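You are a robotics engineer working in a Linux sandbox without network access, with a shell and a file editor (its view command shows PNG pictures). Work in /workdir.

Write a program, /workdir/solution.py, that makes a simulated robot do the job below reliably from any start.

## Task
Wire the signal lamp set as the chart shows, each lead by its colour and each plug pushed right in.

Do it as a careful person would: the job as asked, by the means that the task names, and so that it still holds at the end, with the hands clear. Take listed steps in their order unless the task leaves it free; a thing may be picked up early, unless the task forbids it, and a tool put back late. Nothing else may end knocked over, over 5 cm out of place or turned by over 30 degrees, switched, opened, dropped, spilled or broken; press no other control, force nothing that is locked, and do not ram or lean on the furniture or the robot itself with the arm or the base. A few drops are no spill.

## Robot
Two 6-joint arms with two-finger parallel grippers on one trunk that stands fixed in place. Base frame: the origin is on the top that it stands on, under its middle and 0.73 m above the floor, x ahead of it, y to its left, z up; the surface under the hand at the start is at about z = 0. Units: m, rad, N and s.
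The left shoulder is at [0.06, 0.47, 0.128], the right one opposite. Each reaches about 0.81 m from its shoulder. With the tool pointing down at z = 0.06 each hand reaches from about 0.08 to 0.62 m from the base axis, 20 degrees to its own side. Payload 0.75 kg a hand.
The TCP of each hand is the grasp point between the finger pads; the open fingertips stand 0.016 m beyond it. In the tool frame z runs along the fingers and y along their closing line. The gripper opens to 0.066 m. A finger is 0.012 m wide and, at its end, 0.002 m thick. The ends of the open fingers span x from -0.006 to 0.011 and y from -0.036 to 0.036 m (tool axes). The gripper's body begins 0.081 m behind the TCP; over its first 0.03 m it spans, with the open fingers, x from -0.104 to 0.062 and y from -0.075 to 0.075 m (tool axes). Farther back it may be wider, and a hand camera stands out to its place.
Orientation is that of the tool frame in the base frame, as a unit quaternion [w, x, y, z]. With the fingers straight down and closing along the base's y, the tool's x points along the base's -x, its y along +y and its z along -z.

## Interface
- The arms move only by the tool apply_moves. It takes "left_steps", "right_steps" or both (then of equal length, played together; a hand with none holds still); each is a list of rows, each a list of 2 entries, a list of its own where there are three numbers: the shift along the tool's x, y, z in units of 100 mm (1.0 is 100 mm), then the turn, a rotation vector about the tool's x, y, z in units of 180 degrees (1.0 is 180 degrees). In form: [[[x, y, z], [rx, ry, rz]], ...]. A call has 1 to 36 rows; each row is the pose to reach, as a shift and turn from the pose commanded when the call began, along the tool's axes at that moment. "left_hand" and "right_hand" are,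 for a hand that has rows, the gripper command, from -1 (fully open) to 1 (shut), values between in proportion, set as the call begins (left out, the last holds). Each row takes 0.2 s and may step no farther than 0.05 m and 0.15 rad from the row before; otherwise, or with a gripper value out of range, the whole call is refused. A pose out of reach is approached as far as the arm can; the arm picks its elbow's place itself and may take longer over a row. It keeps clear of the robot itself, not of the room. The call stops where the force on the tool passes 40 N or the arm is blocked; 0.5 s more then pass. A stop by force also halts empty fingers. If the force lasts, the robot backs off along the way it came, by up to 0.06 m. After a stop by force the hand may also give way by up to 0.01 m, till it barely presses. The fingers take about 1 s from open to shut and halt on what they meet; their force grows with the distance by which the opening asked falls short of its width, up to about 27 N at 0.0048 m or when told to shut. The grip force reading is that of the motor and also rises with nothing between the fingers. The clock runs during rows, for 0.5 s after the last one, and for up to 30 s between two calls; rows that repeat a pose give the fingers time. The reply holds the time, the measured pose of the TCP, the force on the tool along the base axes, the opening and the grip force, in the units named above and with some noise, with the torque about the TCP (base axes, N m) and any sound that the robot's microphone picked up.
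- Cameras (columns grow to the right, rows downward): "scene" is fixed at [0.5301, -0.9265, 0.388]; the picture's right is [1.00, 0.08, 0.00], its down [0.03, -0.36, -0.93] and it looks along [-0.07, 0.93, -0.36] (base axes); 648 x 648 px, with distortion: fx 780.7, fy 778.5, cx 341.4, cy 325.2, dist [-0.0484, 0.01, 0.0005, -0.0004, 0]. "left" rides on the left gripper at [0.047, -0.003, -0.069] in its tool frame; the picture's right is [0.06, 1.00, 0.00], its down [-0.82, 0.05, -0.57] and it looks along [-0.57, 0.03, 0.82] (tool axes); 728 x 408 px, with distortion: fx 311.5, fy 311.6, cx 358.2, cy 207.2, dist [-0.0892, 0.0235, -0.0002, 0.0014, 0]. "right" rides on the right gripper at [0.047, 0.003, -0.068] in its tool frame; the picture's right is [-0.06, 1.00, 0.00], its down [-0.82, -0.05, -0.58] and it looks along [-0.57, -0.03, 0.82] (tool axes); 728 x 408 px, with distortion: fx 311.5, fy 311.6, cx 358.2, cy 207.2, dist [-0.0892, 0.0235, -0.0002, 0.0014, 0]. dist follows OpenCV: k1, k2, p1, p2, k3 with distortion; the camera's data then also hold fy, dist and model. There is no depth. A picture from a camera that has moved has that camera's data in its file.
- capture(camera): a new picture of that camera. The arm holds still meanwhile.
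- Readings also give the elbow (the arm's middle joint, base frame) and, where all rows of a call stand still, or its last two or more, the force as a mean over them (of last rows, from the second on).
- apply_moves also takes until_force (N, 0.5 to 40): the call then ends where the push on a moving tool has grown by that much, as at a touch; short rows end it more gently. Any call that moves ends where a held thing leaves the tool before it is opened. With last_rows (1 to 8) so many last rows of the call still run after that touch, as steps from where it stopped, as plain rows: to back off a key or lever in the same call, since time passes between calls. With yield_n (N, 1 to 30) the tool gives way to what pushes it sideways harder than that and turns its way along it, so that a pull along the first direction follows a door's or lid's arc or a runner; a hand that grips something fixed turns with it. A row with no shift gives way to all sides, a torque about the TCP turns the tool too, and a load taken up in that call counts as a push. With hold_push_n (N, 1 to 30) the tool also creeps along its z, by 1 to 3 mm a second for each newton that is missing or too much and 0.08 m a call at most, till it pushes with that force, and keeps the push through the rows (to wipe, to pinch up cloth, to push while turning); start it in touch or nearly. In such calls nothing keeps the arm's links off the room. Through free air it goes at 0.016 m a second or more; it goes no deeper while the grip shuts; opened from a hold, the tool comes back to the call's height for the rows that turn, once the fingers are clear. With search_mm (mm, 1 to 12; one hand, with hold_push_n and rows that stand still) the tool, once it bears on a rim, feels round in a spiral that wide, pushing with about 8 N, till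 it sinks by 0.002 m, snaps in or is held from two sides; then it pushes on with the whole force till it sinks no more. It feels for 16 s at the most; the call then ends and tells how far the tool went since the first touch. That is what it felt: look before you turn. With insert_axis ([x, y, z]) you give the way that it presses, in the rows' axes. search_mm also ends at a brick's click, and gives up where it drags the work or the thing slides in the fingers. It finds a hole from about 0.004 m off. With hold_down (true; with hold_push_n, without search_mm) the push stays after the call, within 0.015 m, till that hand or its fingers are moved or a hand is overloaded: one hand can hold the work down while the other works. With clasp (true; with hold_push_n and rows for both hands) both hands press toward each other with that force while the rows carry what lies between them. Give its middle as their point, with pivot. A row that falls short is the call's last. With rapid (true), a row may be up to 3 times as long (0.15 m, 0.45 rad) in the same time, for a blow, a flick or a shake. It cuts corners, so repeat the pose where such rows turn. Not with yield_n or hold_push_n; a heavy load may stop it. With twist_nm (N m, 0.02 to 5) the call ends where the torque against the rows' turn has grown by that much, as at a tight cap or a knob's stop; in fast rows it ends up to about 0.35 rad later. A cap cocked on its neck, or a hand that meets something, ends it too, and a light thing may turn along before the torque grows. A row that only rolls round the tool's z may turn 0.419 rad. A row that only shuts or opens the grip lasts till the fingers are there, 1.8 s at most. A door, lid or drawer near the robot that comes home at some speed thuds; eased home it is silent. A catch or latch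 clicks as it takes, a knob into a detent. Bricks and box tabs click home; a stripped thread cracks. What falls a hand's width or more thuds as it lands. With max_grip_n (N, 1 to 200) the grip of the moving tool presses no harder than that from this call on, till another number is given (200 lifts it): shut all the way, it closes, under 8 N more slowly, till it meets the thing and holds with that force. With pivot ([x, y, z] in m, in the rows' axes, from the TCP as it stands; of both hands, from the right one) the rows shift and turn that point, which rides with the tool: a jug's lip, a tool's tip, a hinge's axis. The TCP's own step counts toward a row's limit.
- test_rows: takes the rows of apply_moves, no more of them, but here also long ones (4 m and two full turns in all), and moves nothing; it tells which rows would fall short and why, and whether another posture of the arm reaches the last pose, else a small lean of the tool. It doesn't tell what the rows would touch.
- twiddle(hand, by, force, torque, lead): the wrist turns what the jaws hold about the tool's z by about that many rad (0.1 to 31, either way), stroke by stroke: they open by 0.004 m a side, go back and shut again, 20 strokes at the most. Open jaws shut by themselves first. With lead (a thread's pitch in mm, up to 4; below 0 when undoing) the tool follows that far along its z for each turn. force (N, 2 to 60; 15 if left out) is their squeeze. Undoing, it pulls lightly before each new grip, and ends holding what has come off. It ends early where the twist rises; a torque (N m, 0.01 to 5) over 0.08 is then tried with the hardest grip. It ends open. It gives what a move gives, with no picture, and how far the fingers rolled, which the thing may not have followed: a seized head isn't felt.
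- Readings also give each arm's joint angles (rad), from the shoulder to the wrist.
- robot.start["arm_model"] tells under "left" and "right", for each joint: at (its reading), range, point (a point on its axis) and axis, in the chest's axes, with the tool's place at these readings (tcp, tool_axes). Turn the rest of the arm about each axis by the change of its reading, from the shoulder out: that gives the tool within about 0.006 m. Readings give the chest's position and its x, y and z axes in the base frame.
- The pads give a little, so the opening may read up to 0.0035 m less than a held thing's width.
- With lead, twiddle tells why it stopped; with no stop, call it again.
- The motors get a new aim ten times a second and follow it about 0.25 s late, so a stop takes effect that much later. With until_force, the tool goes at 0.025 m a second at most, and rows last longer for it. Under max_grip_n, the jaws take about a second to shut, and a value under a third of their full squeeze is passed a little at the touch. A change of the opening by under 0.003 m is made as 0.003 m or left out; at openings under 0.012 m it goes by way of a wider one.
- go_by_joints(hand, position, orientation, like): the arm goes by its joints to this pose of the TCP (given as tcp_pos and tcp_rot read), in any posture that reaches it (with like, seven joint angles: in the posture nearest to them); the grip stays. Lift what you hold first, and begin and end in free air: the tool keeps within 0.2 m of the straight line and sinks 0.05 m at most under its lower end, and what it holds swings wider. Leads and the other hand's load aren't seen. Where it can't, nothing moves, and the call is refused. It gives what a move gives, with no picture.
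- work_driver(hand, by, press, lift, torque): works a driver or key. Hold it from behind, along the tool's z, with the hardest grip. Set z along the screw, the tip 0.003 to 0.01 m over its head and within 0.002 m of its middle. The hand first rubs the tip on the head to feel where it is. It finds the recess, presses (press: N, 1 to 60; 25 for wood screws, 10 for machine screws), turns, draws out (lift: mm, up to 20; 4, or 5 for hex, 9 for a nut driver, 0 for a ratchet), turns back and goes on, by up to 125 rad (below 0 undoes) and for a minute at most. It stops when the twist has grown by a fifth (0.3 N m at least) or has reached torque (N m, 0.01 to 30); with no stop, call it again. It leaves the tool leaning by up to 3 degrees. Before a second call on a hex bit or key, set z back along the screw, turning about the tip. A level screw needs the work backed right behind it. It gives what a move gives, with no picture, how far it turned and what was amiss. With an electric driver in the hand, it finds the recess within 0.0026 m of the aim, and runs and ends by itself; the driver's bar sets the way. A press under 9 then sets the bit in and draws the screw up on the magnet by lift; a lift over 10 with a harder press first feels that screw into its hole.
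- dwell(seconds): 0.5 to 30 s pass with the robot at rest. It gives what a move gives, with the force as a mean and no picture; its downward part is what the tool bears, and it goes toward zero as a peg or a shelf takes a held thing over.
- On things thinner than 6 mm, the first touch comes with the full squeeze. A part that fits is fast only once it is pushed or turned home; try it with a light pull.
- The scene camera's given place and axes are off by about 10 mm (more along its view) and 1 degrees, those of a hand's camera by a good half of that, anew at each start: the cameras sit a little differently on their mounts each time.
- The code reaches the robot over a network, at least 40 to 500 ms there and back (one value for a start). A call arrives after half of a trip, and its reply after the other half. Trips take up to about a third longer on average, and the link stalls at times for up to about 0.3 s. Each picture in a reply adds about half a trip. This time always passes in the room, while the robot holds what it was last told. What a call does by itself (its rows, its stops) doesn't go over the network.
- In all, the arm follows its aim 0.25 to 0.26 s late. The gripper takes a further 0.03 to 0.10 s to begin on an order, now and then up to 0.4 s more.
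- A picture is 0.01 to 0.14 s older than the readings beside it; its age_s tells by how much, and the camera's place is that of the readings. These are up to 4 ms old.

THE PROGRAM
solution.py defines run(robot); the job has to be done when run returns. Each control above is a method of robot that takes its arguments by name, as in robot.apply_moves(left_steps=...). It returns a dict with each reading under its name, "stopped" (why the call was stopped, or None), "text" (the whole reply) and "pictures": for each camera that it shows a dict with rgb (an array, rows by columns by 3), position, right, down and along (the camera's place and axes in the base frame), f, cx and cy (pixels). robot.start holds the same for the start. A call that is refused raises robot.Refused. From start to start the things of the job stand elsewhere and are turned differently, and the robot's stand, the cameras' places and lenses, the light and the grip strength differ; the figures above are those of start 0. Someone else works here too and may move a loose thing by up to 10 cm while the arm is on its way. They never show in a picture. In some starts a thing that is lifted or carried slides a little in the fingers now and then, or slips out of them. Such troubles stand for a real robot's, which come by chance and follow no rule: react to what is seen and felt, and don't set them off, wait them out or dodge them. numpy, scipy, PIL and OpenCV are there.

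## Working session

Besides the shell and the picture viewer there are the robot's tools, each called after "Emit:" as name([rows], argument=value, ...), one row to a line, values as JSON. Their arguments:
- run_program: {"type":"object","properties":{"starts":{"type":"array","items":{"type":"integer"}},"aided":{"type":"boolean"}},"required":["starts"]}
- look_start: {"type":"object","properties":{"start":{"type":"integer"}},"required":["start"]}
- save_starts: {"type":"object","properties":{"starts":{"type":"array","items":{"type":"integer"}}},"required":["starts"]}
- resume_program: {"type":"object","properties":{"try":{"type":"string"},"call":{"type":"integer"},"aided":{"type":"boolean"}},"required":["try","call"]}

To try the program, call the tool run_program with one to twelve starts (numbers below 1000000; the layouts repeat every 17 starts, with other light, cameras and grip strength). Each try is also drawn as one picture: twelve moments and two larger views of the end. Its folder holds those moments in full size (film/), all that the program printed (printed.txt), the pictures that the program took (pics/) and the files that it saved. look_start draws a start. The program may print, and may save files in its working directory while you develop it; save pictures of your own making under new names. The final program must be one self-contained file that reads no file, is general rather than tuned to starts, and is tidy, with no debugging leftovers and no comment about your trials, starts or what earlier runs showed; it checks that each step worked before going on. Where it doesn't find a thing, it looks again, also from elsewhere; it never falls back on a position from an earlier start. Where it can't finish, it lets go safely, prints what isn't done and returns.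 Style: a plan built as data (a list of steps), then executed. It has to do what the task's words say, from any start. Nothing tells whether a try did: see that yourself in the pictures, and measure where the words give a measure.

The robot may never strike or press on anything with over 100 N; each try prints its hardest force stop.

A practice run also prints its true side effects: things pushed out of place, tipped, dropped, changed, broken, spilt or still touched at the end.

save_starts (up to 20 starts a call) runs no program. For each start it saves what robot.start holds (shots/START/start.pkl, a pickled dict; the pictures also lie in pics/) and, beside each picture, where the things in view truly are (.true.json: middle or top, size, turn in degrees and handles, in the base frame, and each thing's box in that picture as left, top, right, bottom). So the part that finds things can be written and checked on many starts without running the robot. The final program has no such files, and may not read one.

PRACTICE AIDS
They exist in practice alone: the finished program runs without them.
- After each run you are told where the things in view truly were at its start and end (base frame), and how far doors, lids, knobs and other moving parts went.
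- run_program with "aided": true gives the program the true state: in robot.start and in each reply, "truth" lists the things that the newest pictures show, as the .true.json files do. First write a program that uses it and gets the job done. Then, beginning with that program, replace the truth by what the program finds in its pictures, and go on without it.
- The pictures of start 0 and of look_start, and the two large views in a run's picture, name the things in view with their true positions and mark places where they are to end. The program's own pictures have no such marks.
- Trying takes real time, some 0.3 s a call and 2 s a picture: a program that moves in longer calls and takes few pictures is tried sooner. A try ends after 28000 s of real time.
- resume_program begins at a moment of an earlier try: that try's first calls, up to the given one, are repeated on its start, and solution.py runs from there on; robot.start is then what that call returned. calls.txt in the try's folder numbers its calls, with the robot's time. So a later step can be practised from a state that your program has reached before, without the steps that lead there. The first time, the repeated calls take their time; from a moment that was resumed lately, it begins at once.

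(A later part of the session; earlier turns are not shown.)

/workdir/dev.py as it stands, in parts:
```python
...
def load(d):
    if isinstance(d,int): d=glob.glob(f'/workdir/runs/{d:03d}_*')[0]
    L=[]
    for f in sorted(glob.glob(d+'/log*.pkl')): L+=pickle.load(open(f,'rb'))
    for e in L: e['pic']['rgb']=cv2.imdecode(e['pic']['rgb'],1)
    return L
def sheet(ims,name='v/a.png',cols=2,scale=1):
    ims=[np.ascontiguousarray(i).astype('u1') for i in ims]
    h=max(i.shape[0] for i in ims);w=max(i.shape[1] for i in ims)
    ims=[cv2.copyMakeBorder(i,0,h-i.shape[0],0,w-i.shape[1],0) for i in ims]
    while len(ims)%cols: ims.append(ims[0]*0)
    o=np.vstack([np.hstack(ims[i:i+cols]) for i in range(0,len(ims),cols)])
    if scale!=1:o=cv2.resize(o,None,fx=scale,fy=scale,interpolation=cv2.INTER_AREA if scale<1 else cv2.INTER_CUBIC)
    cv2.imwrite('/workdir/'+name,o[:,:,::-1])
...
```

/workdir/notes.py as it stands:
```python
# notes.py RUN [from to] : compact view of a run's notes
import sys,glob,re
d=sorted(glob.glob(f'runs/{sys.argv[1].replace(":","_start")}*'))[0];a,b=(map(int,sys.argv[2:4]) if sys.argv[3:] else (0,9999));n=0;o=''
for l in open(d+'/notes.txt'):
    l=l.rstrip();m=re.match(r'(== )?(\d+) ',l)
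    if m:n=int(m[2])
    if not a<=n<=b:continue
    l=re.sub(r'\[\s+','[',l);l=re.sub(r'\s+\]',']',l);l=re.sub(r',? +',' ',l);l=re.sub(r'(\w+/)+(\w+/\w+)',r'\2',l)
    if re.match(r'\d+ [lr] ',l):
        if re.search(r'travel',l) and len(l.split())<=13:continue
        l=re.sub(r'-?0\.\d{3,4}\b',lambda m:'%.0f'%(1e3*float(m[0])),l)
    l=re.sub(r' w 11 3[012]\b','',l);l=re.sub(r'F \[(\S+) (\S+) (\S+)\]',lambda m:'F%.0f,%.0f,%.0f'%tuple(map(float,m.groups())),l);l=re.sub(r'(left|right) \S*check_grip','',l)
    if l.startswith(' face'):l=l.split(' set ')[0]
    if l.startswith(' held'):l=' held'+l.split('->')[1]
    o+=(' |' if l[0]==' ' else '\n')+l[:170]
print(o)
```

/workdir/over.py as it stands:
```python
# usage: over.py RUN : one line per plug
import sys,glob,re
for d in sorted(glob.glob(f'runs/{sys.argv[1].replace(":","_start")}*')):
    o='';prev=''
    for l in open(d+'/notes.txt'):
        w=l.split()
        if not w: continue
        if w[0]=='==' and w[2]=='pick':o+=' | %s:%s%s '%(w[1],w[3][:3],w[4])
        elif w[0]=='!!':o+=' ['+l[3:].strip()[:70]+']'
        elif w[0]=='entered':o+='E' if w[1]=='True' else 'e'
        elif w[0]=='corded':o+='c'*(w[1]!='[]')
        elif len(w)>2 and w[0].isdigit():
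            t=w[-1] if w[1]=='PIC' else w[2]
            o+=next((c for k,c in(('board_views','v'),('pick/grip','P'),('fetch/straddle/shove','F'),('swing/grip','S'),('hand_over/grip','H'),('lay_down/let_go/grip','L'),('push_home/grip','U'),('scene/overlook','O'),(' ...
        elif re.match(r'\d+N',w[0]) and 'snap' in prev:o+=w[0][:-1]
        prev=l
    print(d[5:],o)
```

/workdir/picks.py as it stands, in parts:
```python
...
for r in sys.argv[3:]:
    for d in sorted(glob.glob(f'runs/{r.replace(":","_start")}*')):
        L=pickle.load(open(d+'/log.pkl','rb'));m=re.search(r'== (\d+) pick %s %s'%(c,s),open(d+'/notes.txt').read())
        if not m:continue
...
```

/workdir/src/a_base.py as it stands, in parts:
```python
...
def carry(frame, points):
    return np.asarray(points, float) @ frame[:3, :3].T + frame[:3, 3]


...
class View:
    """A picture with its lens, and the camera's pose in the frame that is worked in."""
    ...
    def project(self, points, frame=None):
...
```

Emit:
run_program(starts=[221,222,223,224,225,226,227,228,229,230,231,232])

```text
start 221: the program ran to its end; ended at 946 s after 462 calls; force stops 0; side effects: none; picture: runs/060_start221/film.png
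truly, at the start (base frame, m): red lead middle [0.368, -0.309, 0.012]; red plug middle [0.477, -0.355, 0.015], turned 81.0 degrees; red plug middle [0.486, -0.3, 0.015], turned 81.0 degrees; yellow lead middle [0.492, 0.32, 0.012]; yellow plug middle [0.601, 0.273, 0.015], turned 81.0 degrees; yellow plug middle [0.61, 0.329, 0.015], turned 81.0 degrees; blue lead middle [0.375, -0.421, 0.012]; blue plug middle [0.484, -0.468, 0.015], turned 81.0 degrees; blue plug middle [0.493, -0.412, 0.015], turned 81.0 degrees; black lead middle [0.449, 0.215, 0.012]; black plug middle [0.558, 0.169, 0.015], turned 81.0 degrees; black plug middle [0.567, 0.224, 0.015], turned 81.0 degrees; signal lamp set middle [0.403, -0.046, 0.049], turned 81.0 degrees; wiring chart middle [0.16, -0.028, 0.133], turned 81.0 degrees; signal project board middle [0.487, -0.06, 0.005], turned 81.0 degrees
truly, at the end (base frame, m): red lead middle [0.483, 0.003, 0.059]; red plug middle [0.471, 0.068, 0.049], turned -135.0 degrees; red plug middle [0.447, -0.078, 0.049], turned -33.0 degrees; yellow lead middle [0.453, 0.038, 0.062]; yellow plug middle [0.455, -0.029, 0.049], turned -148.0 degrees; yellow plug middle [0.479, 0.115, 0.049], turned -44.0 degrees; blue lead middle [0.451, -0.08, 0.069]; blue plug middle [0.463, 0.018, 0.049], turned 111.0 degrees; blue plug middle [0.424, -0.223, 0.049], turned -40.0 degrees; black lead middle [0.45, -0.094, 0.11]; black plug middle [0.44, -0.126, 0.049], turned 156.0 degrees; black plug middle [0.432, -0.175, 0.049], turned 140.0 degrees; signal lamp set middle [0.402, -0.046, 0.049], turned 81.0 degrees; signal project board middle [0.486, -0.06, 0.005], turned 81.0 degrees
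All plugs are in and have snapped home.
home {0, 1, 2, 3, 4, 5, 6, 7} filled 8 pics 104

start 222: the program ran to its end; ended at 843 s after 441 calls; force stops 0; side effects: none; picture: runs/060_start222/film.png
truly, at the start (base frame, m): red lead middle [0.382, -0.283, 0.012]; red plug middle [0.493, -0.322, 0.015], turned 84.0 degrees; red plug middle [0.499, -0.267, 0.015], turned 84.0 degrees; yellow lead middle [0.468, 0.352, 0.012]; yellow plug middle [0.579, 0.312, 0.015], turned 84.0 degrees; yellow plug middle [0.585, 0.368, 0.015], turned 84.0 degrees; blue lead middle [0.395, -0.395, 0.012]; blue plug middle [0.507, -0.434, 0.015], turned 84.0 degrees; blue plug middle [0.512, -0.379, 0.015], turned 84.0 degrees; black lead middle [0.432, 0.245, 0.012]; black plug middle [0.543, 0.205, 0.015], turned 84.0 degrees; black plug middle [0.549, 0.261, 0.015], turned 84.0 degrees; wiring chart middle [0.158, -0.084, 0.133], turned 86.0 degrees; signal lamp set middle [0.401, -0.018, 0.049], turned 84.0 degrees; signal project board middle [0.485, -0.027, 0.005], turned 84.0 degrees
truly, at the end (base frame, m): red lead middle [0.445, 0.018, 0.072]; red plug middle [0.463, 0.099, 0.049], turned -135.0 degrees; red plug middle [0.448, -0.048, 0.049], turned -30.0 degrees; yellow lead middle [0.484, 0.06, 0.061]; yellow plug middle [0.453, 0.002, 0.049], turned -144.0 degrees; yellow plug middle [0.468, 0.147, 0.049], turned -42.0 degrees; blue lead middle [0.454, -0.07, 0.063]; blue plug middle [0.457, 0.05, 0.049], turned -113.0 degrees; blue plug middle [0.433, -0.193, 0.049], turned -33.0 degrees; black lead middle [0.432, -0.072, 0.131]; black plug middle [0.443, -0.096, 0.049], turned 165.0 degrees; black plug middle [0.438, -0.146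, 0.049], turned 146.0 degrees; wiring chart middle [0.158, -0.084, 0.133], turned 86.0 degrees; signal lamp set middle [0.4, -0.018, 0.049], turned 84.0 degrees
All plugs are in and have snapped home.
home {0, 1, 2, 3, 4, 5, 6, 7} filled 8 pics 96

start 223: the program ran to its end; ended at 398 s after 203 calls; force stops 6, the hardest at 40 N; side effects: sg set was pushed out of place; sg black lead a is still touched; sg red lead is still touched; sg black lead is still touched; picture: runs/060_start223/film.png
truly, at the start (base frame, m): red lead middle [0.437, -0.153, 0.012]; red plug middle [0.554, -0.168, 0.015], turned 97.0 degrees; red plug middle [0.547, -0.113, 0.015], turned 96.0 degrees; yellow lead middle [0.384, 0.485, 0.012]; yellow plug middle [0.501, 0.47, 0.015], turned 97.0 degrees; yellow plug middle [0.495, 0.526, 0.015], turned 96.0 degrees; blue lead middle [0.473, -0.26, 0.012]; blue plug middle [0.591, -0.275, 0.015], turned 97.0 degrees; blue plug middle [0.585, -0.219, 0.015], turned 96.0 degrees; black lead middle [0.371, 0.373, 0.012]; black plug middle [0.489, 0.358, 0.015], turned 97.0 degrees; black plug middle [0.482, 0.413, 0.015], turned 96.0 degrees; signal lamp set middle [0.398, 0.109, 0.049], turned 96.0 degrees; wiring chart middle [0.156, 0.149, 0.133], turned 92.0 degrees; signal project board middle [0.482, 0.119, 0.005], turned 96.0 degrees
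truly, at the end (base frame, m): red lead middle [0.552, 0.17, 0.162]; red plug middle [0.508, 0.228, 0.07], turned 29.0 degrees; red plug middle [0.601, 0.114, 0.07], turned 71.0 degrees; yellow lead middle [0.384, 0.485, 0.012]; yellow plug middle [0.501, 0.47, 0.015], turned 97.0 degrees; yellow plug middle [0.495, 0.526, 0.015], turned 96.0 degrees; blue lead middle [0.473, -0.26, 0.012]; blue plug middle [0.591, -0.275, 0.015], turned 97.0 degrees; blue plug middle [0.585, -0.219, 0.015], turned 96.0 degrees; black lead middle [0.521, 0.189, 0.176]; black plug middle [0.549, 0.065, 0.13], turned 178.0 degrees; black plug middle [0.48, 0.291, 0.096], turned 90.0 degrees; signal lamp set middle [0.548, 0.102, 0.061], turned 129.0 degrees; signal project board middle [0.482, 0.118, 0.005], turned 97.0 degrees; wiring chart middle [0.156, 0.149, 0.133], turned 92.0 degrees
topped: stopped in row 36 (left hand): the arm was blocked (hand on something outside); the commanded pose is now the measured one
159 Trying to put a black plug into BATTERY -: the left hand was stopped: stopped in row 4 (left hand): the arm was blocked (hand on something outside); the commanded pose is now the measured one
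163 Trying to put a black plug into BATTERY -: the left hand was stopped: stopped in row 4 (left hand): the arm was blocked (hand on something outside); the commanded pose is now the measured one
167 Trying to put a black plug into BATTERY -: the left hand was stopped: stopped in row 5 (left hand): the arm was blocked (hand on something outside); the commanded pose is now the measured one
171 Trying to put a black plug into BATTERY -: the left hand was stopped: stopped in row 7 (left hand): the force on the tool passed its limit at 40 N (the readings are from after the stop); the commanded pose is now the measured one
174 Trying to push the black plug in BATTERY - right in: no plug stands in the socket
177 Trying to push the black plug in BATTERY - right in: no plug stands in the socket
180 Trying to push the black plug in BATTERY - right in: no plug stands in the socket
184 Trying to put a black plug into LAMP OUT: the left hand was stopped: stopped in row 6 (left hand): the force on the tool passed its limit at 40 N (the readings are from after the stop); the commanded pose is now the measured one
188 Trying to put a black plug into LAMP OUT: the left hand was stopped: stopped in row 6 (left hand): the force on the tool passed its limit at 40 N (the readings are from after the stop); the commanded pose is now the measured one
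192 Trying to put a black plug into LAMP OUT: the left hand was stopped: stopped in row 5 (left hand): the force on the tool passed its limit at 40 N (the readings are from after the stop); the commanded pose is now the measured one
196 Trying to put a black plug into LAMP OUT: the left hand was stopped: stopped in row 6 (left hand): the force on the tool passed its limit at 40 N (the readings are from after the stop); the commanded pose is now the measured one
200 Trying to put a black plug into LAMP OUT: the left hand was stopped: stopped in row 5 (left hand): the force on the tool passed its limit at 40 N (the readings are from after the stop); the commanded pose is now the measured one
203                        ^^^^^^^^^^^^^^^^^^^
<run_path>.Abort: no plug stands in the socket

home {3, 6} filled 2 pics 38

start 224: the program ran to its end; ended at 1043 s after 500 calls; force stops 0; side effects: none; picture: runs/060_start224/film.png
truly, at the start (base frame, m): red lead middle [0.482, -0.221, 0.012]; red plug middle [0.6, -0.233, 0.015], turned 98.0 degrees; red plug middle [0.592, -0.177, 0.015], turned 98.0 degrees; yellow lead middle [0.411, 0.415, 0.012]; yellow plug middle [0.529, 0.404, 0.015], turned 98.0 degrees; yellow plug middle [0.521, 0.459, 0.015], turned 98.0 degrees; blue lead middle [0.522, -0.327, 0.012]; blue plug middle [0.64, -0.338, 0.015], turned 98.0 degrees; blue plug middle [0.632, -0.283, 0.015], turned 98.0 degrees; black lead middle [0.402, 0.303, 0.012]; black plug middle [0.52, 0.291, 0.015], turned 98.0 degrees; black plug middle [0.512, 0.346, 0.015], turned 98.0 degrees; wiring chart middle [0.17, 0.117, 0.133], turned 91.0 degrees; signal lamp set middle [0.436, 0.04, 0.049], turned 98.0 degrees; signal project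 board middle [0.52, 0.052, 0.005], turned 98.0 degrees
truly, at the end (base frame, m): red lead middle [0.494, 0.077, 0.056]; red plug middle [0.468, 0.169, 0.049], turned 15.0 degrees; red plug middle [0.489, 0.022, 0.049], turned -11.0 degrees; yellow lead middle [0.496, 0.137, 0.058]; yellow plug middle [0.481, 0.072, 0.049], turned -132.0 degrees; yellow plug middle [0.461, 0.216, 0.049], turned -21.0 degrees; blue lead middle [0.495, -0.009, 0.076]; blue plug middle [0.475, 0.12, 0.051], turned -61.0 degrees; blue plug middle [0.509, -0.122, 0.049], turned -20.0 degrees; black lead middle [0.446, -0.086, 0.108]; black plug middle [0.495, -0.025, 0.049], turned 172.0 degrees; black plug middle [0.502, -0.075, 0.049], turned -176.0 degrees; wiring chart middle [0.17, 0.117, 0.133], turned 91.0 degrees; signal lamp set middle [0.436, 0.04, 0.049], turned 98.0 degrees; signal project board middle [0.52, 0.052, 0.005], turned 98.0 degrees
475 Trying to push the blue plug in BUZZER OUT right in: the plug did not snap home
All plugs are in and have snapped home.
home {0, 1, 2, 3, 4, 5, 6, 7} filled 8 pics 107

start 225: the program ran to its end; ended at 847 s after 449 calls; force stops 0; side effects: none; picture: runs/060_start225/film.png
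truly, at the start (base frame, m): red lead middle [0.428, -0.241, 0.012]; red plug middle [0.543, -0.269, 0.015], turned 90.0 degrees; red plug middle [0.543, -0.213, 0.015], turned 90.0 degrees; yellow lead middle [0.446, 0.399, 0.012]; yellow plug middle [0.561, 0.372, 0.015], turned 90.0 degrees; yellow plug middle [0.561, 0.427, 0.015], turned 90.0 degrees; blue lead middle [0.453, -0.351, 0.012]; blue plug middle [0.568, -0.378, 0.015], turned 90.0 degrees; blue plug middle [0.568, -0.323, 0.015], turned 90.0 degrees; black lead middle [0.421, 0.289, 0.012]; black plug middle [0.536, 0.261, 0.015], turned 90.0 degrees; black plug middle [0.536, 0.317, 0.015], turned 90.0 degrees; wiring chart middle [0.161, 0.072, 0.133], turned 88.0 degrees; signal lamp set middle [0.419, 0.024, 0.049], turned 90.0 degrees; signal project board middle [0.504, 0.024, 0.005], turned 90.0 degrees
truly, at the end (base frame, m): red lead middle [0.47, 0.095, 0.068]; red plug middle [0.468, 0.147, 0.049], turned -127.0 degrees; red plug middle [0.468, -0.001, 0.049], turned -13.0 degrees; yellow lead middle [0.489, 0.113, 0.058]; yellow plug middle [0.468, 0.049, 0.049], turned -141.0 degrees; yellow plug middle [0.468, 0.196, 0.049], turned -81.0 degrees; blue lead middle [0.467, -0.018, 0.071]; blue plug middle [0.468, 0.097, 0.049], turned -118.0 degrees; blue plug middle [0.469, -0.147, 0.049], turned -29.0 degrees; black lead middle [0.409, -0.082, 0.12]; black plug middle [0.468, -0.049, 0.049], turned 174.0 degrees; black plug middle [0.469, -0.099, 0.049], turned 122.0 degrees; signal lamp set middle [0.418, 0.024, 0.049], turned 90.0 degrees; wiring chart middle [0.161, 0.072, 0.133], turned 88.0 degrees
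All plugs are in and have snapped home.
home {0, 1, 2, 3, 4, 5, 6, 7} filled 8 pics 104

start 226: the program ran to its end; ended at 939 s after 449 calls; force stops 0; side effects: none; picture: runs/060_start226/film.png
truly, at the start (base frame, m): red lead middle [0.506, -0.294, 0.012]; red plug middle [0.624, -0.304, 0.015], turned 99.0 degrees; red plug middle [0.615, -0.249, 0.015], turned 98.0 degrees; yellow lead middle [0.431, 0.342, 0.012]; yellow plug middle [0.549, 0.332, 0.015], turned 99.0 degrees; yellow plug middle [0.54, 0.387, 0.015], turned 98.0 degrees; blue lead middle [0.547, -0.399, 0.012]; blue plug middle [0.665, -0.409, 0.015], turned 99.0 degrees; blue plug middle [0.656, -0.354, 0.015], turned 98.0 degrees; black lead middle [0.422, 0.23, 0.012]; black plug middle [0.54, 0.219, 0.015], turned 99.0 degrees; black plug middle [0.532, 0.274, 0.015], turned 98.0 degrees; wiring chart middle [0.211, -0.088, 0.133], turned 89.0 degrees; signal lamp set middle [0.458, -0.033, 0.049], turned 99.0 degrees; signal project board middle [0.542, -0.02, 0.005], turned 99.0 degrees
truly, at the end (base frame, m): red lead middle [0.494, 0.017, 0.07]; red plug middle [0.489, 0.096, 0.049], turned -120.0 degrees; red plug middle [0.51, -0.05, 0.049], turned -9.0 degrees; yellow lead middle [0.517, 0.062, 0.06]; yellow plug middle [0.503, -0.001, 0.049], turned -110.0 degrees; yellow plug middle [0.482, 0.144, 0.049], turned -30.0 degrees; blue lead middle [0.528, -0.072, 0.067]; blue plug middle [0.496, 0.046, 0.049], turned -58.0 degrees; blue plug middle [0.532, -0.195, 0.049], turned -20.0 degrees; black lead middle [0.464, -0.126, 0.126]; black plug middle [0.517, -0.098, 0.049], turned 174.0 degrees; black plug middle [0.525, -0.147, 0.049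], turned 118.0 degrees; wiring chart middle [0.211, -0.088, 0.133], turned 89.0 degrees; signal lamp set middle [0.457, -0.033, 0.049], turned 98.0 degrees
All plugs are in and have snapped home.
home {0, 1, 2, 3, 4, 5, 6, 7} filled 8 pics 102

start 227: the program ran to its end; ended at 1018 s after 521 calls; force stops 0; side effects: none; picture: runs/060_start227/film.png
truly, at the start (base frame, m): red lead middle [0.419, -0.321, 0.012]; red plug middle [0.532, -0.357, 0.015], turned 86.0 degrees; red plug middle [0.536, -0.301, 0.015], turned 86.0 degrees; yellow lead middle [0.483, 0.316, 0.012]; yellow plug middle [0.596, 0.28, 0.015], turned 86.0 degrees; yellow plug middle [0.6, 0.336, 0.015], turned 86.0 degrees; blue lead middle [0.436, -0.432, 0.012]; blue plug middle [0.549, -0.468, 0.015], turned 86.0 degrees; blue plug middle [0.553, -0.412, 0.015], turned 86.0 degrees; black lead middle [0.451, 0.208, 0.012]; black plug middle [0.563, 0.172, 0.015], turned 86.0 degrees; black plug middle [0.567, 0.228, 0.015], turned 86.0 degrees; wiring chart middle [0.176, -0.018, 0.133], turned 90.0 degrees; signal lamp set middle [0.429, -0.056, 0.049], turned 86.0 degrees; signal project board middle [0.514, -0.062, 0.005], turned 86.0 degrees
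truly, at the end (base frame, m): red lead middle [0.501, 0.0, 0.053]; red plug middle [0.486, 0.064, 0.049], turned -125.0 degrees; red plug middle [0.476, -0.084, 0.049], turned -13.0 degrees; yellow lead middle [0.507, 0.022, 0.058]; yellow plug middle [0.48, -0.034, 0.049], turned -117.0 degrees; yellow plug middle [0.489, 0.112, 0.049], turned -41.0 degrees; blue lead middle [0.486, -0.097, 0.072]; blue plug middle [0.483, 0.014, 0.049], turned -120.0 degrees; blue plug middle [0.467, -0.23, 0.049], turned -34.0 degrees; black lead middle [0.493, -0.099, 0.065]; black plug middle [0.473, -0.132, 0.049], turned 146.0 degrees; black plug middle [0.47, -0.182, 0.049], turned 109.0 degrees; signal lamp set middle [0.428, -0.056, 0.049], turned 86.0 degrees; signal project board middle [0.514, -0.062, 0.005], turned 86.0 degrees
All plugs are in and have snapped home.
home {0, 1, 2, 3, 4, 5, 6, 7} filled 8 pics 110

start 228: the program ran to its end; ended at 933 s after 459 calls; force stops 0; side effects: none; picture: runs/060_start228/film.png
truly, at the start (base frame, m): red lead middle [0.477, -0.214, 0.012]; red plug middle [0.595, -0.222, 0.015], turned 100.0 degrees; red plug middle [0.585, -0.167, 0.015], turned 100.0 degrees; yellow lead middle [0.388, 0.42, 0.012]; yellow plug middle [0.506, 0.412, 0.015], turned 100.0 degrees; yellow plug middle [0.497, 0.467, 0.015], turned 100.0 degrees; blue lead middle [0.52, -0.318, 0.012]; blue plug middle [0.638, -0.326, 0.015], turned 100.0 degrees; blue plug middle [0.628, -0.271, 0.015], turned 100.0 degrees; black lead middle [0.382, 0.307, 0.012]; black plug middle [0.5, 0.299, 0.015], turned 100.0 degrees; black plug middle [0.491, 0.354, 0.015], turned 100.0 degrees; wiring chart middle [0.164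, 0.09, 0.133], turned 102.0 degrees; signal lamp set middle [0.423, 0.046, 0.049], turned 100.0 degrees; signal project board middle [0.507, 0.06, 0.005], turned 100.0 degrees
truly, at the end (base frame, m): red lead middle [0.48, 0.081, 0.059]; red plug middle [0.452, 0.175, 0.049], turned 31.0 degrees; red plug middle [0.477, 0.03, 0.049], turned -12.0 degrees; yellow lead middle [0.48, 0.143, 0.057]; yellow plug middle [0.468, 0.079, 0.049], turned -131.0 degrees; yellow plug middle [0.443, 0.223, 0.049], turned -25.0 degrees; blue lead middle [0.486, 0.02, 0.072]; blue plug middle [0.46, 0.126, 0.049], turned -105.0 degrees; blue plug middle [0.501, -0.114, 0.049], turned -21.0 degrees; black lead middle [0.429, -0.055, 0.114]; black plug middle [0.485, -0.018, 0.049], turned 159.0 degrees; black plug middle [0.493, -0.067, 0.049], turned 169.0 degrees; signal lamp set middle [0.423, 0.046, 0.049], turned 100.0 degrees; signal project board middle [0.507, 0.06, 0.005], turned 100.0 degrees; wiring chart middle [0.164, 0.09, 0.133], turned 102.0 degrees
All plugs are in and have snapped home.
home {0, 1, 2, 3, 4, 5, 6, 7} filled 8 pics 101

start 229: the program ran to its end; ended at 1261 s after 584 calls; force stops 0; side effects: none; picture: runs/060_start229/film.png
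truly, at the start (base frame, m): red lead middle [0.374, -0.273, 0.012]; red plug middle [0.481, -0.324, 0.015], turned 78.0 degrees; red plug middle [0.493, -0.269, 0.015], turned 78.0 degrees; yellow lead middle [0.527, 0.349, 0.012]; yellow plug middle [0.634, 0.298, 0.015], turned 78.0 degrees; yellow plug middle [0.646, 0.352, 0.015], turned 78.0 degrees; blue lead middle [0.376, -0.385, 0.012]; blue plug middle [0.482, -0.437, 0.015], turned 78.0 degrees; blue plug middle [0.494, -0.382, 0.015], turned 78.0 degrees; black lead middle [0.48, 0.247, 0.012]; black plug middle [0.587, 0.195, 0.015], turned 78.0 degrees; black plug middle [0.598, 0.25, 0.015], turned 78.0 degrees; signal lamp set middle [0.421, -0.012, 0.049], turned 78.0 degrees; wiring chart middle [0.178, 0.059, 0.133], turned 79.0 degrees; signal project board middle [0.504, -0.03, 0.005], turned 78.0 degrees
truly, at the end (base frame, m): red lead middle [0.498, 0.043, 0.061]; red plug middle [0.495, 0.098, 0.049], turned -121.0 degrees; red plug middle [0.465, -0.047, 0.049], turned -29.0 degrees; yellow lead middle [0.515, 0.07, 0.054]; yellow plug middle [0.475, 0.002, 0.049], turned -147.0 degrees; yellow plug middle [0.505, 0.145, 0.049], turned -81.0 degrees; blue lead middle [0.472, -0.075, 0.068]; blue plug middle [0.485, 0.049, 0.049], turned -127.0 degrees; blue plug middle [0.434, -0.189, 0.049], turned -34.0 degrees; black lead middle [0.476, -0.071, 0.063]; black plug middle [0.455, -0.094, 0.049], turned 154.0 degrees; black plug middle [0.444, -0.142, 0.049], turned 92.0 degrees
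119 Trying to put a red plug into KEY IN: the plug slipped from the fingers
132 Trying to push the red plug in KEY IN right in: the fingers missed the standing plug
165 Trying to push the red plug in KEY IN right in: the plug did not snap home
186 Trying to push the red plug in KEY IN right in: the fingers missed the standing plug
564 Trying to push the red plug in KEY IN right in: the plug did not snap home
All plugs are in and have snapped home.
home {0, 1, 2, 3, 4, 5, 6, 7} filled 8 pics 120

start 230: the program ran to its end; ended at 944 s after 472 calls; force stops 0; side effects: none; picture: runs/060_start230/film.png
truly, at the start (base frame, m): red lead middle [0.436, -0.248, 0.012]; red plug middle [0.551, -0.276, 0.015], turned 90.0 degrees; red plug middle [0.551, -0.22, 0.015], turned 90.0 degrees; yellow lead middle [0.455, 0.392, 0.012]; yellow plug middle [0.57, 0.364, 0.015], turned 90.0 degrees; yellow plug middle [0.57, 0.42, 0.015], turned 90.0 degrees; blue lead middle [0.461, -0.358, 0.012]; blue plug middle [0.576, -0.386, 0.015], turned 90.0 degrees; blue plug middle [0.576, -0.33, 0.015], turned 90.0 degrees; black lead middle [0.43, 0.282, 0.012]; black plug middle [0.545, 0.254, 0.015], turned 90.0 degrees; black plug middle [0.545, 0.31, 0.015], turned 90.0 degrees; signal lamp set middle [0.427, 0.017, 0.049], turned 90.0 degrees; wiring chart middle [0.168, -0.083, 0.133], turned 91.0 degrees; signal project board middle [0.512, 0.017, 0.005], turned 90.0 degrees
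truly, at the end (base frame, m): red lead middle [0.47, 0.064, 0.069]; red plug middle [0.476, 0.141, 0.049], turned -131.0 degrees; red plug middle [0.476, -0.008, 0.049], turned -22.0 degrees; yellow lead middle [0.504, 0.104, 0.061]; yellow plug middle [0.476, 0.042, 0.049], turned -139.0 degrees; yellow plug middle [0.475, 0.189, 0.049], turned -33.0 degrees; blue lead middle [0.491, -0.03, 0.058]; blue plug middle [0.476, 0.091, 0.049], turned -117.0 degrees; blue plug middle [0.477, -0.154, 0.049], turned -27.0 degrees; black lead middle [0.41, -0.082, 0.1]; black plug middle [0.477, -0.056, 0.049], turned 162.0 degrees; black plug middle [0.477, -0.106, 0.049], turned 171.0 degrees; wiring chart middle [0.168, -0.083, 0.133], turned 91.0 degrees; signal lamp set middle [0.426, 0.017, 0.049], turned 90.0 degrees
All plugs are in and have snapped home.
home {0, 1, 2, 3, 4, 5, 6, 7} filled 8 pics 106

start 231: the program ran to its end; ended at 1004 s after 444 calls; force stops 0; side effects: none; picture: runs/060_start231/film.png
truly, at the start (base frame, m): red lead middle [0.46, -0.314, 0.012]; red plug middle [0.575, -0.341, 0.015], turned 90.0 degrees; red plug middle [0.575, -0.285, 0.015], turned 90.0 degrees; yellow lead middle [0.476, 0.326, 0.012]; yellow plug middle [0.591, 0.299, 0.015], turned 90.0 degrees; yellow plug middle [0.591, 0.355, 0.015], turned 90.0 degrees; blue lead middle [0.486, -0.424, 0.012]; blue plug middle [0.601, -0.451, 0.015], turned 90.0 degrees; blue plug middle [0.601, -0.395, 0.015], turned 90.0 degrees; black lead middle [0.452, 0.216, 0.012]; black plug middle [0.567, 0.189, 0.015], turned 90.0 degrees; black plug middle [0.567, 0.245, 0.015], turned 90.0 degrees; wiring chart middle [0.179, -0.038, 0.133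], turned 87.0 degrees; signal lamp set middle [0.45, -0.049, 0.049], turned 90.0 degrees; signal project board middle [0.535, -0.048, 0.005], turned 90.0 degrees
truly, at the end (base frame, m): red lead middle [0.502, -0.013, 0.068]; red plug middle [0.499, 0.075, 0.049], turned -86.0 degrees; red plug middle [0.5, -0.073, 0.049], turned -24.0 degrees; yellow lead middle [0.522, 0.037, 0.061]; yellow plug middle [0.499, -0.024, 0.049], turned -141.0 degrees; yellow plug middle [0.498, 0.123, 0.049], turned -37.0 degrees; blue lead middle [0.51, -0.087, 0.069]; blue plug middle [0.499, 0.025, 0.049], turned -116.0 degrees; blue plug middle [0.501, -0.22, 0.049], turned -28.0 degrees; black lead middle [0.447, -0.147, 0.132]; black plug middle [0.5, -0.122, 0.049], turned 150.0 degrees; black plug middle [0.5, -0.171, 0.049], turned 112.0 degrees; signal lamp set middle [0.45, -0.049, 0.049], turned 90.0 degrees; signal project board middle [0.535, -0.048, 0.005], turned 90.0 degrees
All plugs are in and have snapped home.
home {0, 1, 2, 3, 4, 5, 6, 7} filled 8 pics 97

start 232: the program ran to its end; ended at 995 s after 505 calls; force stops 0; side effects: none; picture: runs/060_start232/film.png
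truly, at the start (base frame, m): red lead middle [0.43, -0.221, 0.012]; red plug middle [0.54, -0.262, 0.015], turned 83.0 degrees; red plug middle [0.547, -0.206, 0.015], turned 83.0 degrees; yellow lead middle [0.523, 0.413, 0.012]; yellow plug middle [0.634, 0.372, 0.015], turned 83.0 degrees; yellow plug middle [0.641, 0.427, 0.015], turned 83.0 degrees; blue lead middle [0.441, -0.333, 0.012]; blue plug middle [0.553, -0.374, 0.015], turned 83.0 degrees; blue plug middle [0.559, -0.318, 0.015], turned 83.0 degrees; black lead middle [0.486, 0.306, 0.012]; black plug middle [0.597, 0.265, 0.015], turned 83.0 degrees; black plug middle [0.603, 0.321, 0.015], turned 83.0 degrees; wiring chart middle [0.207, -0.028, 0.133], turned 82.0 degrees; signal lamp set middle [0.452, 0.043, 0.049], turned 83.0 degrees; signal project board middle [0.536, 0.034, 0.005], turned 83.0 degrees
truly, at the end (base frame, m): red lead middle [0.498, 0.082, 0.071]; red plug middle [0.515, 0.16, 0.049], turned -131.0 degrees; red plug middle [0.498, 0.013, 0.049], turned -22.0 degrees; yellow lead middle [0.499, 0.124, 0.074]; yellow plug middle [0.504, 0.062, 0.049], turned -147.0 degrees; yellow plug middle [0.521, 0.207, 0.049], turned -45.0 degrees; blue lead middle [0.506, 0.001, 0.068]; blue plug middle [0.509, 0.11, 0.049], turned -126.0 degrees; blue plug middle [0.481, -0.132, 0.049], turned -40.0 degrees; black lead middle [0.429, -0.042, 0.113]; black plug middle [0.493, -0.035, 0.049], turned 160.0 degrees; black plug middle [0.487, -0.085, 0.049], turned 108.0 degrees; signal lamp set middle [0.451, 0.043, 0.049], turned 83.0 degrees
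482 Trying to push the blue plug in BUZZER OUT right in: the plug did not snap home
All plugs are in and have snapped home.
home {0, 1, 2, 3, 4, 5, 6, 7} filled 8 pics 113
```

```bash
cd /workdir; python over.py 060 | cut -c1-420; python notes.py 060:223 108 160 | cut -c1-200
```

```text
060_start221  | 21:red3 vPSE11 | 64:red6 vPHE17 | 115:bla2 vPHE17 | 167:bla1 vvPHE20 | 223:yel4 vPScE13 | 274:yel7 vPL | 291:yel7 vPSeeE17 | 364:blu0 vPSE13 | 408:blu5 vPSE20v
060_start222  | 21:red3 vPScE17 | 78:red6 vPHE20 | 130:bla2 vPHE20 | 185:bla1 vPHE25 | 240:yel4 vPSE13 | 284:yel7 vPSE13 | 333:blu0 vPSE17 | 384:blu5 vPHE25v
060_start223  | 24:red3 vPHE20 | 77:red6 vPHE25 | 133:bla2 vPH [the left hand was stopped: stopped in row 36 (left hand): the arm was ] | 158:bla2  [the left hand was stopped: stopped in row 4 (left hand): the arm was b] | 162:bla2  [the left hand was stopped: stopped in row 4 (left hand): the arm was b] | 166:bla2  [the left hand was stopped: stopped in row 5 (left hand): the arm was b] | 170:bla2  [the left hand wa
060_start224  | 24:red3 vPScE23 | 83:red6 vPHE17 | 139:bla2 vPHE13 | 183:bla1 vPHE11 | 227:yel4 vPSE25 | 284:yel7 vPSE27 | 342:blu0 vPSE17 | 394:blu5 vPHcccccE [the plug did not snap home]RR27v
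060_start225  | 21:red3 vPSE20 | 73:red6 vPHE20 | 127:bla2 vPHE13 | 180:bla1 vPHE17 | 230:yel4 vPScccccE11 | 295:yel7 vPSE13 | 345:blu0 vPSE20 | 397:blu5 vPHcE13v
060_start226  | 21:red3 vPSScE11 | 81:red6 vPHSE20 | 143:bla2 vPHE13 | 189:bla1 vPHE11 | 234:yel4 vPSE13 | 287:yel7 vPSSE20 | 348:blu0 vPSE13 | 393:blu5 vPHE23v
060_start227  | 21:red3 vPSSE17 | 84:red6 vPHE17 | 138:bla2 vPHE17 | 190:bla1 vPHHHHL | 230:bla1 vvvPHE23 | 289:yel4 vPScE13 | 353:yel7 vPSE17 | 404:blu0 vPSSE20 | 466:blu5 vPHE17v
060_start228  | 21:red3 vPScE20 | 79:red6 vPHE20 | 132:bla2 vPHE24 | 188:bla1 vvPHE11 | 234:yel4 vPSE20 | 286:yel7 vPSE13 | 336:blu0 vPSSE23 | 399:blu5 vPHcE20v
060_start229  | 21:red3 vPSE13 | 72:red6 vPHeE [the plug slipped from the fingers] | 122:red6 RR [the fingers missed the standing plug]RR [the plug did not snap home]RR [the fingers missed the standing plug] | 188:bla2 vPHE11 | 234:bla1 vPHE11 | 279:yel4 vPSccE23 | 344:yel7 vPL | 361:yel7 vPSeeE17 | 438:blu0 vPSE13 | 489:blu5 vPHE13v | 541:red3  | 541:red6 RR [the plug did not snap home]RR17 | 581:bla2  | 581:bla1  |
060_start230  | 21:red3 vPScE13 | 77:red6 vPHE13 | 124:bla2 vPHE17 | 176:bla1 vvPHHHHL | 213:bla1 vvPHE13 | 262:yel4 vPSE17 | 318:yel7 vPSE17 | 369:blu0 vPSE13 | 420:blu5 vPHE13v
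060_start231  | 23:red3 vPScE20 | 82:red6 vPHE17 | 135:bla2 vPHE17 | 187:bla1 vPHE13 | 235:yel4 vPSE17 | 287:yel7 vPSE25 | 343:blu0 vPSE13 | 394:blu5 vPHE13v
060_start232  | 23:red3 vPScE11 | 72:red6 vPHE24 | 129:bla2 vPHE13 | 173:bla1 vPHE23 | 228:yel4 vPScE11 | 279:yel7 vPL | 296:yel7 vPSE13 | 347:blu0 vPSE20 | 399:blu5 vPHcccccE [the plug did not snap home]RR24v

108 PIC 30 left plug_in/hover | held 42.3@28 d-0.2 s1.00 | face 109/2 [0. -0.3 -0.3] | corded [] tilt 0
109 l enter/shift 7 [433 245 99] F-3,2,-0 w 11 23 | off [0.2 -0.6 -0.1]
110 l settle/shift 7 [435 243 96] F-4,2,-1 w 11 23 | off [1. -0.3 0.4]
111 l enter/shove 3 [432 244 94] F2,-1,1 w 11 23 | 2N [-2.1 1.6 0.8]
112 l enter/shove 3 [433 243 93] F-3,2,2 w 11 23 | 2N [-1.7 0.8 -0.4]
113 l enter/shove 3 [434 243 90] F-2,0,1 w 11 23 | 4N [-1.2 1.2 -3.5]
114 l enter/shove 3 [435 243 88] F-3,2,6 w 11 23 | 6N [-1.1 1.2 -5.3]
115 PIC 31 left plug_in/enter | held 42.3@28 d-0.2 s1.00 | face 76/2 [-0.1 0.2 0.4] | entered True
116 l press_in/shove 3 [434 243 88] F3,-1,6 w 11 23 | 7N [0.8 0.4 36.4]
117 l press_in/shove 3 [434 244 87] F4,-2,8 w 11 23 | 9N [0.2 1.3 35.2]
118 l press_in/shove 3 [434 244 83] F-2,2,10 w 11 23 | 11N [0. 1.5 31.4]
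119 l press_in/shove 3 [434 243 82] F-2,2,14 w 11 23 | 13N [0.3 1. 30.2]
120 l press_in/let_up 2 [434 244 82] F2,-1,0 w 11 23
121 l let_go/grip 1 [432 244 81] F-0,0,-1 w 0.02 0
== 121 push_home red 6
122 l take_sleeve/shift 7 [434 242 98] F4,-2,-2 w 0.02 0 | off [0.5 -0.7 3.4]
123 l take_sleeve/grip 1 [432 242 98] F2,0,1 w 5 23
124 l press_in/shove 3 [432 242 97] F-2,1,17 w 5 23 | 13N [-0.1 0.3 46.1]
125 l press_in/shove 3 [432 242 97] F-2,0,22 w 5 23 | 17N [0. 0.5 46.]
126 l press_in/shove 3 [433 242 97] F-2,0,23 w 5 23 | 20N [0.6 1. 45.7]
127 l press_in/shove 3 [432 243 95] F-1,0,24 w 5 23 | 23N [0.1 1.7 43.6]
128 l press_in/shove 3 [431 244 91] F0,-2,22 w 6 23 | 24N [-0.1 2.3 39.9]
129 l press_in/shove 3 [432 243 86] F-3,2,25 w 6 23 heard: snap | 25N [-1.4 3. 34.9]
130 l press_in/let_up 2 [432 243 86] F1,-2,1 w 6 23
131 l let_go/grip 1 [430 244 86] F-1,0,0 w 20 0
132 l push_home/leave 5 [414 264 140] F0,-0,-4 w 20 0
133 l park/travel 15 [421 414 219] F0,-0,-3 w 20 0
== 133 pick black 2
134 PIC 32 scene seek/scene | black [118 236 16] h11 s0.96 | black [118 292 16] h10 s0.94
135 l board_views/travel 8 [475 351 204] F-6,1,-3 w 66 0
136 PIC 33 left seek/board_views | face 32/6 [-0.5 1.1 -0.4] | black [116 237 16] h7 s0.96 | black [116 293 16] h7 s0.96 | pick left 0.0225 q [-16. 58. 91. 5. 48. 154.] lean 0
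137 l come_over/travel 36 [488 358 151] F0,0,1 w 32 0
138 l come_over/travel 5 [489 358 88] F0,-0,2 w 32 0
139 PIC 34 left pick/come_over
140 l pick/straddle 6 [492 363 47] F1,1,2 w 32 0
141 l settle/shift 7 [492 359 38] F-3,1,-0 w 32 0 | off [-0.1 -0.3 -0.5]
142 l pick/straddle 5 [492 0.36 25] F0,-0,4 w 23 0
143 l straddle/shove 3 [492 0.36 25] F-1,1,5 w 23 0 | 3N [0.1 0.2 -1.2]
144 l pick/grip 1 [491 357 26] F-2,0,4 w 11 23
145 l work_through/pick 5 [488 356 97] F1,-1,-3 w 11 23
146 PIC 35  | held 22.8@80 d0.6 s0.95 | grip None tilt 88 tip [142.9 234.7 85.]
== 146 make_upright black 2
147 l hand_over/bring 29 [580 52 113] F-7,3,0 w 11 23
148 PIC 36  | held 22.8@80 d0.6 s0.95 | face 44/4 [0. -1.2 0.4] | grip None tilt 34 tip [177. -91.6 81.1]
149 r make_upright/hand_over 27 [545 -2 139] F-5,-5,0 w 45 0
150 PIC 37 right make_upright/hand_over | face 77/1 [0.3 -0.1 -1.1]
151 r make_upright/hand_over 5 [550 21 121] F-7,-6,-0 w 45 0
152 r settle/shift 7 [556 26 118] F-5,-4,-0 w 45 0 | off [0.5 -0.8 -0.8]
153 r hand_over/grip 1 [556 27 119] F-6,-6,-0 w 11 23
154 l let_go/grip 1 [580 51 112] F-5,3,1 w 0.04 0
155 l hand_over/back_away 36 [553 86 85] F-4,3,-8 w 38 0 stopped in row 36 (left hand): the arm was blocked (hand on something outside); the commanded pose is now the mea
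!! the left hand was stopped: stopped in row 36 (left hand): the arm was blocked (hand on something outside); the commanded pose is now the measured one
== 155 recover
156 l work_through/recover 4 [550 88 88] F6,-4,-21 w 38 0
157 r recover/grip 1 [578 11 138] F0,-1,1 w 11 23
158 r work_through/recover 3 [594 -5 140] F1,2,-1 w 11 23
== 158 pick black 2
== 158 make_upright black 2
== 158 plug_in black 2
159 l park/travel 23 [545 91 82] F-5,3,-8 w 38 0 stopped in row 4 (left hand): the arm was blocked (hand on something outside); the commanded pose is now the measured one
!! the left hand was stopped: stopped in row 4 (left hand): the arm was blocked (hand on something outside); the commanded pose is now the measured one
== 159 recover
160 l work_through/recover 5 [538 88 91] F8,-5,-22 w 38 0
```

View /workdir/runs/060_start223/film.png

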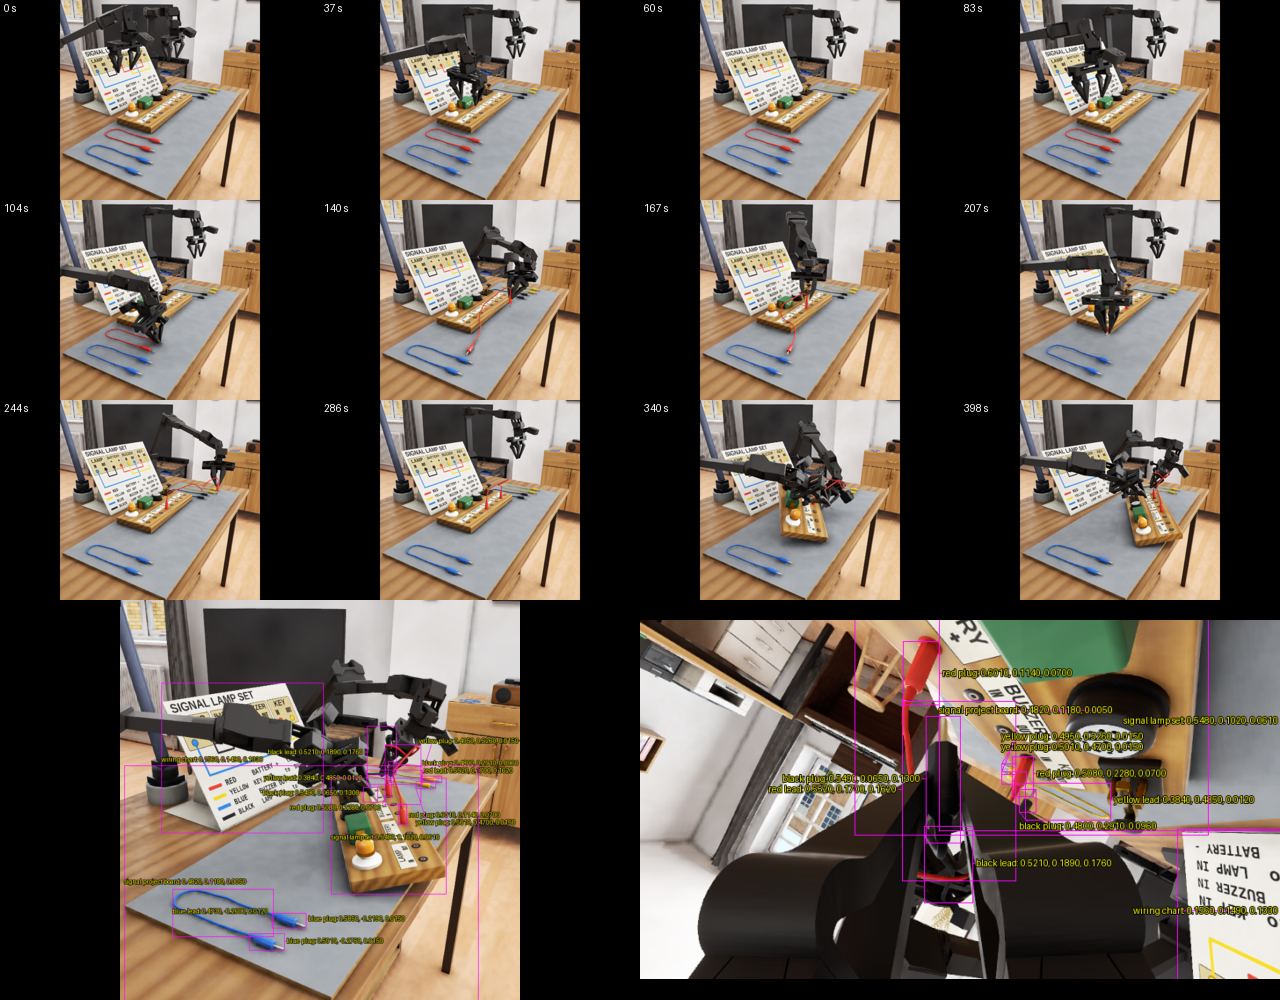

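```bash
cd /workdir; cat > scenes.py <<'EOF'
# scenes.py colour socket RUN[:start].. : scene picture at that pick, cropped round the row
from dev import *
import re
ims=[];c,s=sys.argv[1:3]
for r in sys.argv[3:]:
    for d in sorted(glob.glob(f'runs/{r.replace(":","_start")}*')):
        L=pickle.load(open(d+'/log.pkl','rb'));m=re.search(r'== (\d+) pick %s %s'%(c,s),open(d+'/notes.txt').read())
        if not m:continue
        e=[e for e in L if e['n']>int(m[1]) and e['cam']=='scene'][0];rgb=cv2.imdecode(e['pic']['rgb'],1)
        p=View(dict(e['pic'],rgb=rgb)).project(carry(e['set'],[.06,0,.085]))
        im=cv2.resize(cv2.getRectSubPix(rgb,(190,190),tuple(map(float,p))),(250,250),interpolation=cv2.INTER_CUBIC);cv2.putText(im,d[6:8]+':'+d[14:],(3,245),0,.6,(0,255,0),2);ims.append(im)
sheet(ims,cols=6)
EOF
python scenes.py black 2 057 060; cp v/a.png v/b.png; python scenes.py blue 5 057 060
```

```text
(no output)
```

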